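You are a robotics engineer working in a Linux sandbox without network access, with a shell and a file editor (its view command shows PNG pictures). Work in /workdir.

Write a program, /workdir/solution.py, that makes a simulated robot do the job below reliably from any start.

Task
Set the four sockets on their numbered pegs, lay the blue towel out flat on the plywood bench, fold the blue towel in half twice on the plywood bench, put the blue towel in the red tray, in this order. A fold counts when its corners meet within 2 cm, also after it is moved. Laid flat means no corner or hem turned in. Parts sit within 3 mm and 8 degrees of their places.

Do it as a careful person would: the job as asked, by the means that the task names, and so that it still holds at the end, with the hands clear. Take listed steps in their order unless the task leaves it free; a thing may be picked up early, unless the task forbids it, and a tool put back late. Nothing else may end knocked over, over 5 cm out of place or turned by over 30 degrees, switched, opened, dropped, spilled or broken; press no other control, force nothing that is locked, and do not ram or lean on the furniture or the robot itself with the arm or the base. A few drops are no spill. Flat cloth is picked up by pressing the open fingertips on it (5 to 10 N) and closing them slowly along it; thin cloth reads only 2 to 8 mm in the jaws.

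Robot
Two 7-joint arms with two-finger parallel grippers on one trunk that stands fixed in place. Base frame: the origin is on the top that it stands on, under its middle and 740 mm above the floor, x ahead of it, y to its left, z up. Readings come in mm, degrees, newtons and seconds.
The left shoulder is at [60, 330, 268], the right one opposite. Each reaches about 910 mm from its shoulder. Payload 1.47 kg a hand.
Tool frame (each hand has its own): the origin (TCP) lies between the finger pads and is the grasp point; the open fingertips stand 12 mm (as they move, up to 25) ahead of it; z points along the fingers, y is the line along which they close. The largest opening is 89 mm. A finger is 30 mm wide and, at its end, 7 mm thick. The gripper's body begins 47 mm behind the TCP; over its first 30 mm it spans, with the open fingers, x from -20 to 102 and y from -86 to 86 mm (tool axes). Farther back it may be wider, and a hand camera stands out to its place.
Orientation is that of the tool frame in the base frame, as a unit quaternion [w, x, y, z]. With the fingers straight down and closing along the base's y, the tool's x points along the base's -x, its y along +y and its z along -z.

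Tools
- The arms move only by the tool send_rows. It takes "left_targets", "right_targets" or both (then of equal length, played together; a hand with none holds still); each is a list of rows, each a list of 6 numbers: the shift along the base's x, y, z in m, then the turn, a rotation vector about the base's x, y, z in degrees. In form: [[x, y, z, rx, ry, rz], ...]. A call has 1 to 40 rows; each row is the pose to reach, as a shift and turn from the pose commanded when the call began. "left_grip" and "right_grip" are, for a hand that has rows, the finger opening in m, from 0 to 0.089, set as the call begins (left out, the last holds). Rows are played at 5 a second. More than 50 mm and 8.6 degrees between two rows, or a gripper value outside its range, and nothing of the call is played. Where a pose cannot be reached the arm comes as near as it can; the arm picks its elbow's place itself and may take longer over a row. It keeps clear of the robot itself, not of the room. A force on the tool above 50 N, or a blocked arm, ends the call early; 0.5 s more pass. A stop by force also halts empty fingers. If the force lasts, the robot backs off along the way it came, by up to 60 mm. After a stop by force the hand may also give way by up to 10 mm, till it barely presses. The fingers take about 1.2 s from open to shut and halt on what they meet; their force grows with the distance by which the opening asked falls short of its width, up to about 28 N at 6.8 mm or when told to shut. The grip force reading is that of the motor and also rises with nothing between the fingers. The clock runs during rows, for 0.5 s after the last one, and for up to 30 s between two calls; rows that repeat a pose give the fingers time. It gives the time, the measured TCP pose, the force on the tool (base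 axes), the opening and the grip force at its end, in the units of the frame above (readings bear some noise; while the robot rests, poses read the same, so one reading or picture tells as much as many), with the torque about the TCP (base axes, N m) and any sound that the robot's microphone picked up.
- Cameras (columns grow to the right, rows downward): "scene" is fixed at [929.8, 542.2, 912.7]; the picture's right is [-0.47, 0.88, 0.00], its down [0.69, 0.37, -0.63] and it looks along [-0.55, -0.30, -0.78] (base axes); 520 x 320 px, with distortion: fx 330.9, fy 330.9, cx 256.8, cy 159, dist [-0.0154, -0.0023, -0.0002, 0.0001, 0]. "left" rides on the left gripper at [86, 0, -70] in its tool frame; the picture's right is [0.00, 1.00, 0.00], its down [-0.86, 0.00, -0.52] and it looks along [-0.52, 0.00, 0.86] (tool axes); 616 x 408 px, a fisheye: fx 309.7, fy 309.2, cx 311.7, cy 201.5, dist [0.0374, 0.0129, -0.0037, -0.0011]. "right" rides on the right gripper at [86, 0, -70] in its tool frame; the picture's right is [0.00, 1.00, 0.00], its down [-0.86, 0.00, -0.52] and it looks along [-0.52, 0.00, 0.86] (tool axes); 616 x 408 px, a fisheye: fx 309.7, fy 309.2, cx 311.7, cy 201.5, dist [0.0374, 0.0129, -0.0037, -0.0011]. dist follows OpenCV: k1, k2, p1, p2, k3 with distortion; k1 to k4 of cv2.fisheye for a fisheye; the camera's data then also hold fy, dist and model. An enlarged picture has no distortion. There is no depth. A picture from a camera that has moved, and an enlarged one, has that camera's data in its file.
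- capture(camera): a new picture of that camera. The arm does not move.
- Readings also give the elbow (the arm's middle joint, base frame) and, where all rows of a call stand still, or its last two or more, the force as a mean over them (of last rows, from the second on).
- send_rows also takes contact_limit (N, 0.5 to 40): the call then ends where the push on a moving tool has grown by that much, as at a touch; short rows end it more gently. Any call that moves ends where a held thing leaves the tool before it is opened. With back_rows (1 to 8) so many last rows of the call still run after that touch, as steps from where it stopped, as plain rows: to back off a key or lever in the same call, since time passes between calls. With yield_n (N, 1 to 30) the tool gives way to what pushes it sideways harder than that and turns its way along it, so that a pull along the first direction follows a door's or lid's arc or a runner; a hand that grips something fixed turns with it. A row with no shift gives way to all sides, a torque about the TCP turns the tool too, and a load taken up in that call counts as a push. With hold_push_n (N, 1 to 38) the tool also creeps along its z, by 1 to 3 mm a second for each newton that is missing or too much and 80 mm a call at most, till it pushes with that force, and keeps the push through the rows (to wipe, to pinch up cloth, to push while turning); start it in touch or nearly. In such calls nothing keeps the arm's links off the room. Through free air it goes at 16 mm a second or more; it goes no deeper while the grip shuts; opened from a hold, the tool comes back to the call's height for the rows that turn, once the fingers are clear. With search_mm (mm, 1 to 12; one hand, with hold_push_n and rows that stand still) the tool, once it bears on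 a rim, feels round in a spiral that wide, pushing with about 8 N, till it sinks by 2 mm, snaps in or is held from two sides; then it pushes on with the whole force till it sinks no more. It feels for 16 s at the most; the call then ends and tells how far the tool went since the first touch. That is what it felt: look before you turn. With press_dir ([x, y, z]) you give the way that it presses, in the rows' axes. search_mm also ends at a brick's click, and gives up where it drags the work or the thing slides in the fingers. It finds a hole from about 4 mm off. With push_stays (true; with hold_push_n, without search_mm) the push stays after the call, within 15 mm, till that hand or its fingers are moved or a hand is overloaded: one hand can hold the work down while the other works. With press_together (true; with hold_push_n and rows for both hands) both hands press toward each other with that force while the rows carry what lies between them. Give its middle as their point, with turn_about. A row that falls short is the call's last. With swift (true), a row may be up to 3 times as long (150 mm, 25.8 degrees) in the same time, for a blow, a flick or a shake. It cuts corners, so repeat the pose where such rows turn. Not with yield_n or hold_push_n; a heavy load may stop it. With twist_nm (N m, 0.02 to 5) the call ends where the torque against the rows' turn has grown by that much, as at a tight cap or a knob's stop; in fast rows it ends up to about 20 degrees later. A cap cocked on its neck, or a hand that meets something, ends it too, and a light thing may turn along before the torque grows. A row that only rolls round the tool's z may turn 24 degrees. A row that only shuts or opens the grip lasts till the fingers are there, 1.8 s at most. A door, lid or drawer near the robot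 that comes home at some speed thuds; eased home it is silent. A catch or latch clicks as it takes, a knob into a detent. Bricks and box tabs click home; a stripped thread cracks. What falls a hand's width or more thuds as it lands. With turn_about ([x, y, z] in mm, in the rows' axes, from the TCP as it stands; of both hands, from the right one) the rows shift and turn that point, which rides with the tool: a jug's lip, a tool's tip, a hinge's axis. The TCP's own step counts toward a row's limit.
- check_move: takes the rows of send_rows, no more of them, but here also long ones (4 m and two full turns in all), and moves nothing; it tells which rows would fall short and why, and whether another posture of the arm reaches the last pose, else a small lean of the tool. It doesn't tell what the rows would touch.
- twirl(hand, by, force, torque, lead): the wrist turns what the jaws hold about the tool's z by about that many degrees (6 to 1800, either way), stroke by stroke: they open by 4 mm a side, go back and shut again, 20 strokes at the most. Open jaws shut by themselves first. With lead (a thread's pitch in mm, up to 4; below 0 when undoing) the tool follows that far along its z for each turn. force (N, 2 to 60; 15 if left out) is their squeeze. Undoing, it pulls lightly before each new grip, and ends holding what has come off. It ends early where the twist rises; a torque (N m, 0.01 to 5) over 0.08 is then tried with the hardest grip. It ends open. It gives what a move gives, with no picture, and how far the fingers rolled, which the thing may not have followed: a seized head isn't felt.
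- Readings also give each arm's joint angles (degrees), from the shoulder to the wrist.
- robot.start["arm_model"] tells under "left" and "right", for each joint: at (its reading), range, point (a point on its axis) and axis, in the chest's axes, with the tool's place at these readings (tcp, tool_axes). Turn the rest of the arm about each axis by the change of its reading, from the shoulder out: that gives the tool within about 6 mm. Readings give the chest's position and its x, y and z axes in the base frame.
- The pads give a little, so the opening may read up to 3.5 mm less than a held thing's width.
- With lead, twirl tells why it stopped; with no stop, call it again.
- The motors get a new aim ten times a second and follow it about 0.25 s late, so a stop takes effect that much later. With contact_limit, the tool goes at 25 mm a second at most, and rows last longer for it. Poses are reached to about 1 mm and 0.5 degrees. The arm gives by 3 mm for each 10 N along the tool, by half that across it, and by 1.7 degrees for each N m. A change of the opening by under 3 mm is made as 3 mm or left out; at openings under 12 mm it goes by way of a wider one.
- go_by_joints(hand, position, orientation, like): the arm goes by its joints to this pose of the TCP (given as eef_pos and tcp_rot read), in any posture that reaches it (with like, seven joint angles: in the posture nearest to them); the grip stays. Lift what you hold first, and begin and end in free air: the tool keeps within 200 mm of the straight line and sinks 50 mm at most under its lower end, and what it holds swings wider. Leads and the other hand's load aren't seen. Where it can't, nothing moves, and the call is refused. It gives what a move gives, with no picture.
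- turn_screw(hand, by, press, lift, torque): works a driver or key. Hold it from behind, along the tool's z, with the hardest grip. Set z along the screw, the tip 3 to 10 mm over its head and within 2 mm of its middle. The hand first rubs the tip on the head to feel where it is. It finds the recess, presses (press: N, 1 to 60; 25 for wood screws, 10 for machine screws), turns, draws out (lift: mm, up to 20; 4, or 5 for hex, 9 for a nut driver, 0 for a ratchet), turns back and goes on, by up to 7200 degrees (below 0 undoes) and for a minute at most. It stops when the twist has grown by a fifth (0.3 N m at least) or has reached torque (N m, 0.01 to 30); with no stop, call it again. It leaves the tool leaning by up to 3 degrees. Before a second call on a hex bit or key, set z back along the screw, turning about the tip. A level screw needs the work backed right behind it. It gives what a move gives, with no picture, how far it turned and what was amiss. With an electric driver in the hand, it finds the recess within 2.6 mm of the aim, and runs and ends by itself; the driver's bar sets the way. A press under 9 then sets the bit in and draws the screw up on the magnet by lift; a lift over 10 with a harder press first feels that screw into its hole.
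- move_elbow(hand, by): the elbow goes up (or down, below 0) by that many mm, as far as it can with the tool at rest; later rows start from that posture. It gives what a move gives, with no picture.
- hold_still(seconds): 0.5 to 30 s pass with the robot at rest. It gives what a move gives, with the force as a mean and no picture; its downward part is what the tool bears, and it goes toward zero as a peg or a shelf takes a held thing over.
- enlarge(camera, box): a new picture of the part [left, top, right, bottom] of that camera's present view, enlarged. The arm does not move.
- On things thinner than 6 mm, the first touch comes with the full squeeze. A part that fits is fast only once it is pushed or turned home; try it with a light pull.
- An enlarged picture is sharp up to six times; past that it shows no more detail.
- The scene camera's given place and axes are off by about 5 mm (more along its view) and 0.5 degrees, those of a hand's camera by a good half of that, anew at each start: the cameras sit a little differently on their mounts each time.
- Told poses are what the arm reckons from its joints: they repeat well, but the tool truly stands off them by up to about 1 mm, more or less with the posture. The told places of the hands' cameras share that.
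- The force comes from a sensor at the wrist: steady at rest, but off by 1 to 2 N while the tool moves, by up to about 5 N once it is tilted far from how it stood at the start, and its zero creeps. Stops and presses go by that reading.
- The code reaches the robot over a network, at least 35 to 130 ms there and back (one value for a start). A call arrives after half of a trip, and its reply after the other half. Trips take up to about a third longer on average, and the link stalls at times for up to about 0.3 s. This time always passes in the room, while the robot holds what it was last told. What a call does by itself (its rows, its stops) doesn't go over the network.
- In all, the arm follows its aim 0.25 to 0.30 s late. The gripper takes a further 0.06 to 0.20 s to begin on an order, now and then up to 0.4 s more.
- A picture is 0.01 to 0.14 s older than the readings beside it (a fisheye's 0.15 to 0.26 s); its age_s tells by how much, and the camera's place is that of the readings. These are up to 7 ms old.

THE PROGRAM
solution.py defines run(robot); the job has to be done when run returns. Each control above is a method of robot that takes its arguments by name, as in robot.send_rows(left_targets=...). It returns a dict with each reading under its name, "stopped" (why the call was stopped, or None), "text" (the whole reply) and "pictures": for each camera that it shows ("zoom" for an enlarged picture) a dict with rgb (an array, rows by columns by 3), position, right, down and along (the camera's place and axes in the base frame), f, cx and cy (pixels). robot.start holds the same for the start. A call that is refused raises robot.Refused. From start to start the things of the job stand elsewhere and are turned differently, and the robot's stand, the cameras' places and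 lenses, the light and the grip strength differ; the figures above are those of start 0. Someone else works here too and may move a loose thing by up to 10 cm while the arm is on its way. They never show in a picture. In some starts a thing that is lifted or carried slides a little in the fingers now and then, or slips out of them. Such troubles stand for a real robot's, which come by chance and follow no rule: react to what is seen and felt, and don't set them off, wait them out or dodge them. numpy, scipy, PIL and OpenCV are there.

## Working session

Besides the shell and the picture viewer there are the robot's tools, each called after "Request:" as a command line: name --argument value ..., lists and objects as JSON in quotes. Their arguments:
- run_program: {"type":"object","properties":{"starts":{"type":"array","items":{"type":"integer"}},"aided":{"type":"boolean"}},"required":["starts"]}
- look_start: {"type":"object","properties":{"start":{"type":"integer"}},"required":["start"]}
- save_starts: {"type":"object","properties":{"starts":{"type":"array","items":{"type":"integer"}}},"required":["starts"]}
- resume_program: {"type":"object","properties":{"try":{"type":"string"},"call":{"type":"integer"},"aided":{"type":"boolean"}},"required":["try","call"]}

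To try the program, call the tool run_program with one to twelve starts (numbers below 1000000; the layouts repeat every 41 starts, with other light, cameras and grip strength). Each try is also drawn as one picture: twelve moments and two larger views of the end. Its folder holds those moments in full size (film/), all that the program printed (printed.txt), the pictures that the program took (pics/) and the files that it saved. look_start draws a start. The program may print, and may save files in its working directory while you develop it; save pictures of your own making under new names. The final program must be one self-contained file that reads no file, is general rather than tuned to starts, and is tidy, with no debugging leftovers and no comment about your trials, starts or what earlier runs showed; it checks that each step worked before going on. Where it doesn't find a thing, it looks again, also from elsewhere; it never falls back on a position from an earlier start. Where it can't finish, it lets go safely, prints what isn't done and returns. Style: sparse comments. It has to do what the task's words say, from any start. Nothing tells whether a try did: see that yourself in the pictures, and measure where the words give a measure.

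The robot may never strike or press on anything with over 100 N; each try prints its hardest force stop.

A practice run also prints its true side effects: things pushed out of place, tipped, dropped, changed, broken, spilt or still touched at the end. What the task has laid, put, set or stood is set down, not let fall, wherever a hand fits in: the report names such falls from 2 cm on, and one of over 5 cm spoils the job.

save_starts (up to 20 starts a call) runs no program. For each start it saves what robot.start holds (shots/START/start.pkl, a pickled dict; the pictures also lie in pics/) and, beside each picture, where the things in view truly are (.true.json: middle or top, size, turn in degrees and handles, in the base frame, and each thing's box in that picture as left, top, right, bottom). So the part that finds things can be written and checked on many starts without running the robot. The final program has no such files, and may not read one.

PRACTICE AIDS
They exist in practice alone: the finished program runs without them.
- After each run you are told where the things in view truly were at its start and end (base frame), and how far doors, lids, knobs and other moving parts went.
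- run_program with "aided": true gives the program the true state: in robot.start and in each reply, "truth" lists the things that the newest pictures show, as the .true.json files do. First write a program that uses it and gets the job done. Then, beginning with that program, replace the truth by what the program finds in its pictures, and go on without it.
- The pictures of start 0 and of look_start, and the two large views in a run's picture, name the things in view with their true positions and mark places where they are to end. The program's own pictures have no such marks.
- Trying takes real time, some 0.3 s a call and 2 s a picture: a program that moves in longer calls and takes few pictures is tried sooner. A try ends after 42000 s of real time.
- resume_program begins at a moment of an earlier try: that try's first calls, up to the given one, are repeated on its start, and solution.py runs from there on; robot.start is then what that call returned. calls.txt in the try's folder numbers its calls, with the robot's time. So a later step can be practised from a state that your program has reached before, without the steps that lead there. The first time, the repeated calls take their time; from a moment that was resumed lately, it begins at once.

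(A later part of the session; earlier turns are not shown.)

View /workdir/tmp/m.png

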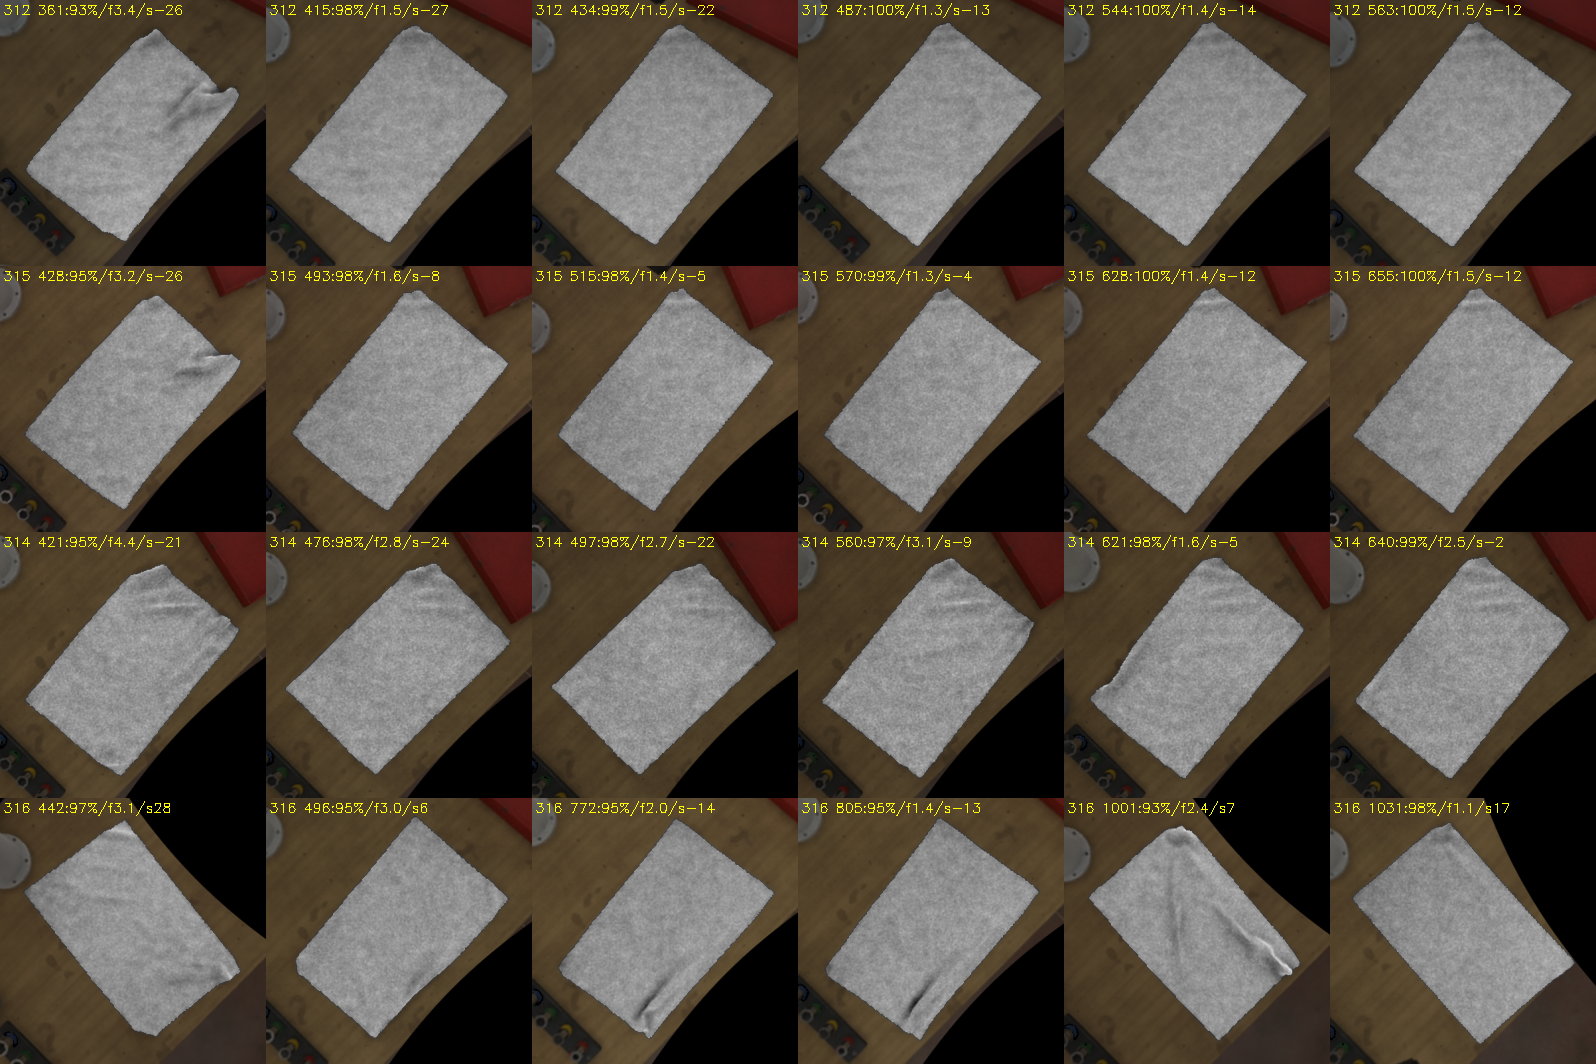

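```bash
cd /workdir && wc -l src/*.py solution.py && cat src/folder.py
```

```text
   268 src/arms.py
   173 src/base.py
    93 src/bench.py
   244 src/cloth.py
    89 src/dbg.py
    63 src/dbg2.py
    38 src/edges.py
    84 src/eyes.py
   383 src/folder.py
    13 src/main.py
   402 src/sockets.py
   272 src/things.py
   654 src/towel.py
  2644 solution.py
  5420 total
PATIENCE = 1200  # Seconds after which the towel is not gathered anew.


class TowelFolder:
    def __init__(self, worker):
        self.worker, self.arms, self.eyes, self.bench = worker, worker.arms, worker.eyes, worker.bench
        self.hands = ClothHands(worker)
        self.fold_places, self.loose, self.led = [], None, np.zeros(2)
        self.tries = self.spreads = self.smoothings = self.lifts = self.stretched = 0
        self.stroked = []

    def do_all(self):
        self.begin()
        hand, mishaps = None, 0
        for _ in range(60):
            try:
                if hand:
                    self.gather(hand)
                if self.advance(self.look()):
                    return
                hand, mishaps = None, 0
            except Trouble as trouble:
                print(f"Setback at {self.arms.now['t']:.0f} s: {trouble}.")
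                hand, mishaps = self.hands.keep_one(), mishaps + 1
                if not hand or not self.hands.holding[hand].corner or mishaps % 3 == 0:
                    hand = self.hands.let_go()
                if mishaps > 8 or self.late() or self.lifts and not self.fold_places:
                    break
        self.hands.let_go()
        raise Trouble("the towel is not " + ("in the tray" if self.loose is not None else "folded" if self.lifts else "laid flat"))

    def late(self):
        return self.arms.now["t"] > PATIENCE

    def advance(self, sheet):
        """Checks how the towel lies and takes the next step; a spoilt fold is undone. Tells whether all is done."""
        if self.loose is not None and self.well_folded(sheet):
            if self.tray.gap(sheet.line).max() < 0:
                return True
            self.stow(sheet)
            return False
        self.loose, tips = None, sheet.ends()
        # Once lifted, the towel gives again along the diagonal by which it hung; so the other one is made the longer.
        shear = dist(tips[0].xy, tips[2].xy) - dist(tips[1].xy, tips[3].xy) + 14 * self.stretched
        if self.lifts > 1 or sheet.faults().max() > min(0.96 + 0.04 * self.tries, 1.45) + 0.3 * bool(self.smoothings):
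            self.tries += 1
            self.open_out(sheet)
        elif abs(shear) > 10 + 2 * self.smoothings ** 2:
            self.smooth(sheet, shear)
        else:
            self.lifts += 1
            self.fold(sheet)
        return False

    def open_out(self, sheet):
        """A ridge at a corner is stroked flat. What is turned under would be creased by that, and has to hang out."""
        hands, tips, faults = self.hands, sheet.ends(), sheet.faults()
        worst = tips[faults.argmax()]
        was_held = (worst.xy - sheet.middle) @ self.led > 0
        # By the nearer hem the towel is drawn in over the bench's edge, which irons it.
        hems = sorted((tips[:2], tips[2:]), key=lambda ends: (was_held and worst in ends, ends[0].xy[0] + ends[1].xy[0]))
        holds = self.hem_holds(sheet, *hems[0]) or self.hem_holds(sheet, *hems[1])
        if (self.lifts < 2 and faults.max() < 3 and all(dist(worst.xy, xy) > 80 for xy in self.stroked)
                and (was_held or sheet.streak(worst.xy) > 0.045 or self.spreads > 2)):
            self.flatten(sheet, worst)
        elif holds and self.spreads < 3:
            self.spread(sheet, holds)
        else:
            self.gather(*hands.take(self.first_holds(sheet)))

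    def flatten(self, sheet, tip):
        self.stroked.append(tip.xy)
        self.hands.stroke(self.hands.singles(HANDS, Spot.on_corner(sheet, tip, 41, STROKE, 24)), 8)

    def smooth(self, sheet, shear):
        """Strokes two opposite corners apart, or else one of them."""
        hands = self.hands
        self.smoothings += 1
        spots = [Spot.on_corner(sheet, tip, 46, PINCH, 30) for tip in sheet.ends()[int(shear > 0)::2]]
        singles = [option for spot in spots for option in hands.singles(HANDS, spot, 100)]
        hands.stroke(cheapest(hands.pairs(*spots), 9) + singles, min(14, (abs(shear) - 8) / 3.6))

    def hem_holds(self, sheet, a, b):
        if max(a.flaw, b.flaw) < 20 and -34 < dist(a.xy, b.xy) - LONG < 10 and sheet.area > 0.6 * LONG * SHORT:
            return self.hands.pairs(Spot.on_corner(sheet, a), Spot.on_corner(sheet, b))
        return []

    def well_folded(self, sheet):
        misfit = sheet.misfit(LONG / 2, SHORT / 2)
        if self.bench.lookup(self.bench.top, sheet.line).mean() < 0.85:
            return misfit < 26  # It droops over the bench's edge.
        return misfit < 11 and sheet.streak(max(sheet.corners(), key=self.loose.dot)) < 0.07

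    def begin(self):
        bench, pictures = self.bench, self.worker.survey(VIEWS)
        bench.draw(pictures)
        if not bench.tray.any():
            raise Trouble("the tray was not found")
        self.tray = Tray(pictures, bench.grid.xy(np.argwhere(bench.tray).mean(0)[::-1]))
        self.hands.map_room(self.tray)
        cells = np.argwhere(bench.cloth)[:, ::-1]
        self.near = bench.grid.xy(cells.mean(0)) if len(cells) else self.hands.centre
        self.axis = toward(90)
        self.plan_folds()

    def overhead(self, xy, z):
        arms, free, options = self.arms, [hand for hand in HANDS if hand not in self.hands.holding], []
        for hand, yaw, pitch in itertools.product(free, range(-180, 180, 15), (16, 30, 44)):
            back = 63 + (pitch - 16) * (z + 70) / 55
            p = pitched(xy - back * toward(yaw), z, arms.easy_yaw(hand, xy, yaw), pitch)
            cost = arms.strain(hand, p) + 6 * (toward(yaw) @ self.axis) ** 2 + dist(arms.aim[hand][:2], xy) / 400
            options.append((cost + (pitch - 16) / 3, hand, p))
        for afresh in (False, True):
            for _, hand, p in cheapest(options, 10):
                if other(hand) in free:
                    self.worker.park(other(hand))
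                if afresh or arms.astray(hand):
                    self.worker.park(hand)
                way = [arms.here(hand, z=max(arms.aim[hand][2], TRAVEL)), p]
                if arms.possible({hand: way}):
                    arms.move(hand, *way, grip=OPEN)
                    return self.eyes.look(hand)
        raise Trouble("there is no view of the towel")

    def look(self):
        pictures, xy = [], self.near
        for _ in range(4):
            pictures.append(self.overhead(xy, 400 if self.loose is None else 270))
            sheet = Sheet(self.bench, pictures, self.near)
            self.near, self.axis = sheet.middle, sheet.axis
            if not len(sheet.hidden):
                break
            xy = (sheet.middle + sheet.hidden[len(sheet.hidden) // 2]) / 2
        return sheet

    def lay(self, shape, drag, sides, onward, **ending):
        place = self.hands.lay(self.hands.lay_places(shape, drag, sides, onward, **ending))
        self.near, self.axis = place.end - np.mean([t for _, t in shape]) * place.n, toward(place.angle)
        for hand in HANDS:
            self.arms.lift_elbow(hand)
        return place.n

    def first_holds(self, sheet):
        """Well inside the outline, since a pinch at a tucked edge would crease it for good."""
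        hands, middle = self.hands, sheet.line.mean(0)
        radius = np.clip(250 * (sheet.area / LONG / SHORT - 0.3), 0, 130)
        places = [(max(0, 45 - sheet.depth(xy)) / 2 + abs(dist(xy, middle) - radius) / 10
                   + min(hands.awkward(hand, xy) for hand in HANDS) / 4 + hands.cramped(xy, 60), xy)
                  for xy in Grid(middle, 160, 16).points()[..., :2].reshape(-1, 2) if sheet.depth(xy) > 12]
        for (cost, xy), turn in itertools.product(cheapest(places, 12), (0, 45, -45, 90)):
            yield from hands.singles(HANDS, Spot.anywhere(xy, heading(sheet.axis) + turn), cost + abs(turn) / 90)

    def hold_diagonal(self, hand):
        """From one hold to two opposite corners. Names the hand that caught the second, which is never wound up."""
        hands, opening = self.hands, OPEN
        for _ in range(4):
            hands.catch(hand, opening)
            length = hands.level(hand)
            if hands.holding[hand].corner:
                if length > 465:
                    self.arms.follow(hands.abreast([(hands.spot, 90, length + 3, 316)], hands.turns()))
                    return other(hand)
                opening = 44  # The towel hangs doubled; narrow jaws take one corner of a pair.
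            hands.release([hand])
            hand = other(hand)
        hands.let_go()
        raise Trouble("no two corners were found")

    def gather(self, hand):
        """Lays the towel down doubled along a diagonal, and opens it by the long hem of the upper half."""
        hands, shunned = self.hands, toward(0)
        self.loose, self.spreads = None, 0

        def onward(place):
            """Drawn toward the robot, the wanted half more often ends on top. A way that failed is less liked."""
            return hands.awkward(other(hand), place(-110 * self.worker.side(hand), 110)) + (place(0, 0) - place(0, 3)) @ shunned

        for flaw in (10, 14, 18, 18, 22, 22):
            if self.late():
                break
            hand = self.hold_diagonal(hand)
            half = hands.line()[2] / 2 + 25
            n = self.lay([(half, -15), (120, 220), (-120, 220), (-half, -15)], 50, (1, -1), onward)
            hem = self.take_peak(other(hand), n, flaw)
            if hem:
                self.stretched = -np.sign(across(hem.along) @ hem.inside)
                return self.lay_open(hem.inside, 440)
            shunned = shunned + 1.5 * n + toward(0)
        raise Trouble("no corner lies open")

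    def take_peak(self, hand, n, flaw):
        """This hand lets go and takes the far end of the other's long hem, if that lies open."""
        hands, middle = self.hands, self.hands.line()[0]
        kept = tips_of(self.arms.aim[other(hand)])[:2]
        hands.release([hand])
        guess = middle + 110 * unit(middle - kept) - 150 * n
        picture = self.overhead(guess + 30 * n, 260)
        sheet = Sheet(self.bench, [picture], guess, half=300, step=1.0)
        hems = [hem for hem in sheet.hems(flaw, 48) if 320 < dist(hem.tip.xy, kept) < 470
                and (middle - hem.tip.xy) @ n > 70 and hem.tip.inward @ n > 0.4]
        hem = max(hems, key=lambda hem: hem.along @ unit(kept - middle), default=None)
        if hem is None or sheet.covered(hem, picture):
            return None
        hands.take(hands.singles([hand], Spot.on_corner(sheet, hem.tip)))
        return hem

    def spread(self, sheet, holds):
        """Lays the towel out anew from the two ends of a long hem."""
        hands = self.hands
        self.spreads += 1
        hands.take(holds)
        self.lay_open(sheet.middle - hands.line()[0], max(hands.line()[2] + 9, LONG - 52))

    def lay_open(self, inside, longest):
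        """The held hem leads, so that it is not turned over."""
        hands = self.hands
        side = -np.sign(across(toward(hands.line()[1])) @ inside)
        hands.hoist(310, longest)

        def onward(place):
            return hands.awkward_pair(place(0, -40), place(0, 230)) + hands.awkward_pair(place(190, 215), place(-190, 215)) / 4

        self.led = self.lay([(225, -60), (225, 262), (-225, 262), (-225, -60)], 70, [side], onward, last=26, beyond=35)
        self.stroked, self.smoothings, self.lifts = [], 0, 0
        hands.unpinch(self.led)

    def overhangs(self, ends, inward, step):
        """Cost and landing for the places along this side of the bench where both folds can be made."""
        arms, hands, edges = self.arms, self.hands, np.linspace(*ends, int(dist(*ends) / step))
        for edge, skew, keeper in itertools.product(edges, (20, -20, 25, -25, 33, -33, 45, -45), HANDS):
            place, hand = Overhang(edge, inward, skew, keeper), other(keeper)
            if abs(place.angle - 90) > 115 or arms.radius(hand, place.near) > 720:
                continue
            hems = np.linspace(place.near, place.far, 7)
            cost = hands.hemmed_in(np.linspace(hems - 90 * place.n, hems + LONG / 2 * place.n, 7), 45).max()
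            if cost < 18:
                cost += abs(skew) / 10 + (max(0, abs(place.angle - 90) - 60) / 20) ** 2
                for h, xy in zip((keeper, keeper, hand), place.holds + place.holds[1:]):
                    cost += hands.toil(h, hands.aloft(h, xy, 8, arms.easy_yaw(h, xy, place.angle, 180)))
                middle, angle, span, z = place.stations(SHORT - 2 * INSET)[0]
                if cost < math.inf and max(arms.radius(h, middle + self.worker.side(h) * span / 2 * toward(angle)) for h in HANDS) < 880:
                    yield cost + min((more + hands.worst(hand, [bite.way[1], over[2], over[-1]])
                                      for more, bite, over in place.taking(arms)), default=math.inf), place

    def find_edge(self, edge, inward):
        """A close view of the bench's edge corrects this point on it."""
        picture = self.overhead(edge + 70 * inward, 300)
        line = at(edge, 0) + np.outer(np.arange(-120, 121, 4), at(across(inward), 0))
        points = line + np.arange(-30, 31)[:, None, None] * at(inward, 0)
        wood = picture.sample(points, woody(picture).astype(np.float32)).mean(1)
        return edge + (ndimage.gaussian_filter1d(wood, 2, order=1).argmax() - 30) * inward

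    def sides(self):
        """The ends of each side of the bench, and its inward direction."""
        corners = self.bench.corners
        return [(ends, unit(corners.mean(0) - ends.mean(0))) for ends in np.stack([corners, np.roll(corners, -1, 0)], 1)]

    def plan_folds(self):
        for step in (30, 8):
            for _, place in cheapest((option for side in self.sides() for option in self.overhangs(*side, step)), 1):
                ends = self.find_edge(place.edge, place.inward) + np.outer((-60, 60), across(place.inward))
                self.fold_places = cheapest(self.overhangs(ends, place.inward, 8), 50)
            if self.fold_places:
                return

    def twist(self, place, turns):
        """The cost to the last joints of folding there, if the hands are turned so against the line between them."""
        keeper, yaws = place.keeper, {hand: place.angle + turns[hand] for hand in HANDS}
        return sum((abs(yaw - self.arms.azimuth(hand, xy)) / 100) ** 6 for hand, yaw, xy in (
            (keeper, yaws[keeper], place.holds[0]), (keeper, yaws[keeper] - 180 * place.sense, place.holds[1]),
            (other(keeper), yaws[other(keeper)], place.holds[1])))

    def fold(self, sheet):
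        """Lifts the towel by the line across its middle, lays the two halves down together and folds that across."""
        @functools.cache
        def onward(*turns):
            return min((cost + self.twist(place, dict(zip(HANDS, turns))) for cost, place in self.fold_places), default=math.inf)

        if not self.fold_places:
            raise Trouble("no edge of the bench is within reach to fold at")
        hands, options = self.hands, []
        for sides in itertools.permutations(sheet.corners().reshape(2, 2, 2)):
            left, right = Spot.mid_hem(sheet, *sides), Spot.mid_hem(sheet, *sides[::-1])
            options += [(cost + onward(*(round(p[3] - 90 - wrap(right.inward - 90)) for p, _ in grips.values())), grips)
                        for cost, grips in hands.pairings(left, right)]
        hands.take(options)
        hands.hoist(LONG / 2 + 23, SHORT - 2 * INSET + 10)
        place = hands.lay((cost + self.twist(place, hands.turns()), place) for cost, place in self.fold_places)
        place.holds = [tips_of(self.arms.aim[hand])[:2] for hand in (place.keeper, other(place.keeper))]
        self.near, self.axis = (place.end + place.far) / 2, place.out
        hands.release([other(place.keeper)], -40 * place.out)
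        self.find_pairs(place)
        hands.turn_over(place)
        self.axis, self.loose = place.n, unit(place.far - place.end)

    def find_pairs(self, place):
        """Where the doubled towel's corners really are; the jutting ones droop."""
        picture = self.overhead(place.near - 80 * place.out + 30 * place.n, 260)
        near, far = (max(Sheet(self.bench, [picture], self.near, z, 330, 1.0).line, key=lambda xy: xy @ (way - place.n))
                     for z, way in ((-20, place.out), (2, -place.out)))
        near = near + np.clip((place.near - near) @ place.inward, -35, 35) * place.inward
        if dist(near, place.near) > 25 or dist(far, place.far) > 25:
            raise Trouble("the first fold does not lie true")
        place.near, place.far = (place.near + near) / 2, (place.far + far) / 2

    def find_tray(self):
        tray = Tray([self.overhead(self.tray.middle, 380)], self.tray.middle)
        if tray.sure and max(dist(tray.middle, self.tray.middle), 2 * abs(wrap(tray.yaw - self.tray.yaw, 180))) > 10:
            self.tray = tray
            self.hands.map_room(tray)

    def bites(self, packet, edge, inward):
        """Cost, hand and bite for each way to take the corners of a packet that juts out here."""
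        arms, hands = self.arms, self.hands
        run = min(packet.axes, key=lambda way: abs(way @ inward))
        for hand, slant, lean, camera in itertools.product(HANDS, (13, 20, 35), (62, 50), (90, -90)):
            cost = hands.awkward(hand, self.tray.middle)
            if cost < 20 and arms.radius(hand, edge) < 720:
                fingers = toward(slant) @ [run, inward]
                bite = Bite(packet.corner + (42 - slant / 3) * run + (JUT - 19) * inward, edge, inward, 80,
                            arms.easy_yaw(hand, edge, heading(fingers) + camera), lean * fingers)
                if bite.short < 9:
                    yield cost + hands.worst(hand, bite.way[1:3]) + (62 - lean) / 4 + max(0, bite.short) / 2, hand, bite

    def brinks(self, packet):
        """Cost, place on the bench's edge, middle and turn for the ways to slide the packet out over it."""
        place = self.fold_places[0][1]
        for way, along in itertools.product(packet.axes, range(-600, 601, 25)):
            edge, turn = place.edge + along * across(place.inward), wrap(heading(place.inward) - heading(way))
            middle = edge - JUT * place.inward + turned(packet.middle - packet.corner, turn)
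            stages = [packet.moved(packet.middle + s * (middle - packet.middle), s * turn) for s in np.linspace(0.1, 1, 10)]
            cost = self.hands.hemmed_in(np.array([stage.cover() for stage in stages]), 40).max() + self.hands.cramped(middle, 30)
            if cost < 10:
                cost += min((more for more, *_ in self.bites(stages[-1], edge, place.inward)), default=math.inf)
                yield cost + abs(turn) / 40 + dist(middle, packet.middle) / 300, edge, middle, turn

    def stow(self, sheet):
        """Slides the packet till it juts out over the bench's edge; from there it is carried by all its four corners."""
        hands, inward = self.hands, self.fold_places[0][1].inward
        frame = sheet.frame(LONG / 2, SHORT / 2)
        k = np.argmax(frame @ self.loose)
        packet = Packet(frame.mean(0), unit(frame[3 - k] - frame[k]), unit(frame[k ^ 1] - frame[k]))
        near = sheet.line[np.linalg.norm(sheet.line - packet.corner, axis=1) < 45]
        packet = packet.moved(packet.middle + ((near - packet.corner) @ packet.axes.T).min(0) @ packet.axes, 0)
        self.find_tray()
        for _, edge, middle, turn in cheapest(self.brinks(packet), 1):
            brink = self.find_edge(edge, inward)
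            goal = packet.moved(middle + brink - edge, turn)
            spot = Spot(packet.middle, heading(packet.axes[1]), 0, lambda seen: packet.middle + sheet.slide(seen, *frame), PUSH)
            hands.slide(spot, goal.middle, turn)
            self.expect(goal)
            return self.carry(goal, brink, inward)
        raise Trouble("there is no room to take the towel up")

    def expect(self, packet):
        self.near, self.axis, self.loose = packet.middle, packet.axes[1], -packet.way(DIAGONAL)

    def carry(self, packet, edge, inward):
        arms, hands, options = self.arms, self.hands, []
        for cost, hand, bite in cheapest(self.bites(packet, edge, inward), 8):
            ways = cheapest(hands.carryings(hand, packet, bite, self.tray))
            options += [(cost + more / 3, hand, bite, up, ways) for more, _, up, _ in ways[:1]]
        for (_, hand, bite, up, ways), afresh in itertools.product(cheapest(options), (False, True)):
            self.worker.park(other(hand))
            if afresh or arms.astray(hand):
                self.worker.park(hand)
            if arms.possible({hand: bite.way + up}):
                hands.bite(hand, bite, 4)
                arms.move(hand, *up, speed=150)
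                return self.put_in(hand, ways)
        raise Trouble("the corners are out of reach")

    def put_in(self, hand, ways):
        arms, hands = self.arms, self.hands
        for _, goal, _, down in ways:
            arms.lift_elbow(hand)
            over = hands.way_round(hand, down[0])
            if arms.possible({hand: over + down}) and not arms.attempt({hand: over}, speed=150) and arms.possible({hand: down}):
                hands.check_hold()
                self.expect(goal)
                arms.move(hand, *down, speed=110)
                return hands.slip_out(hand)
        raise Trouble("the tray is out of reach")
```

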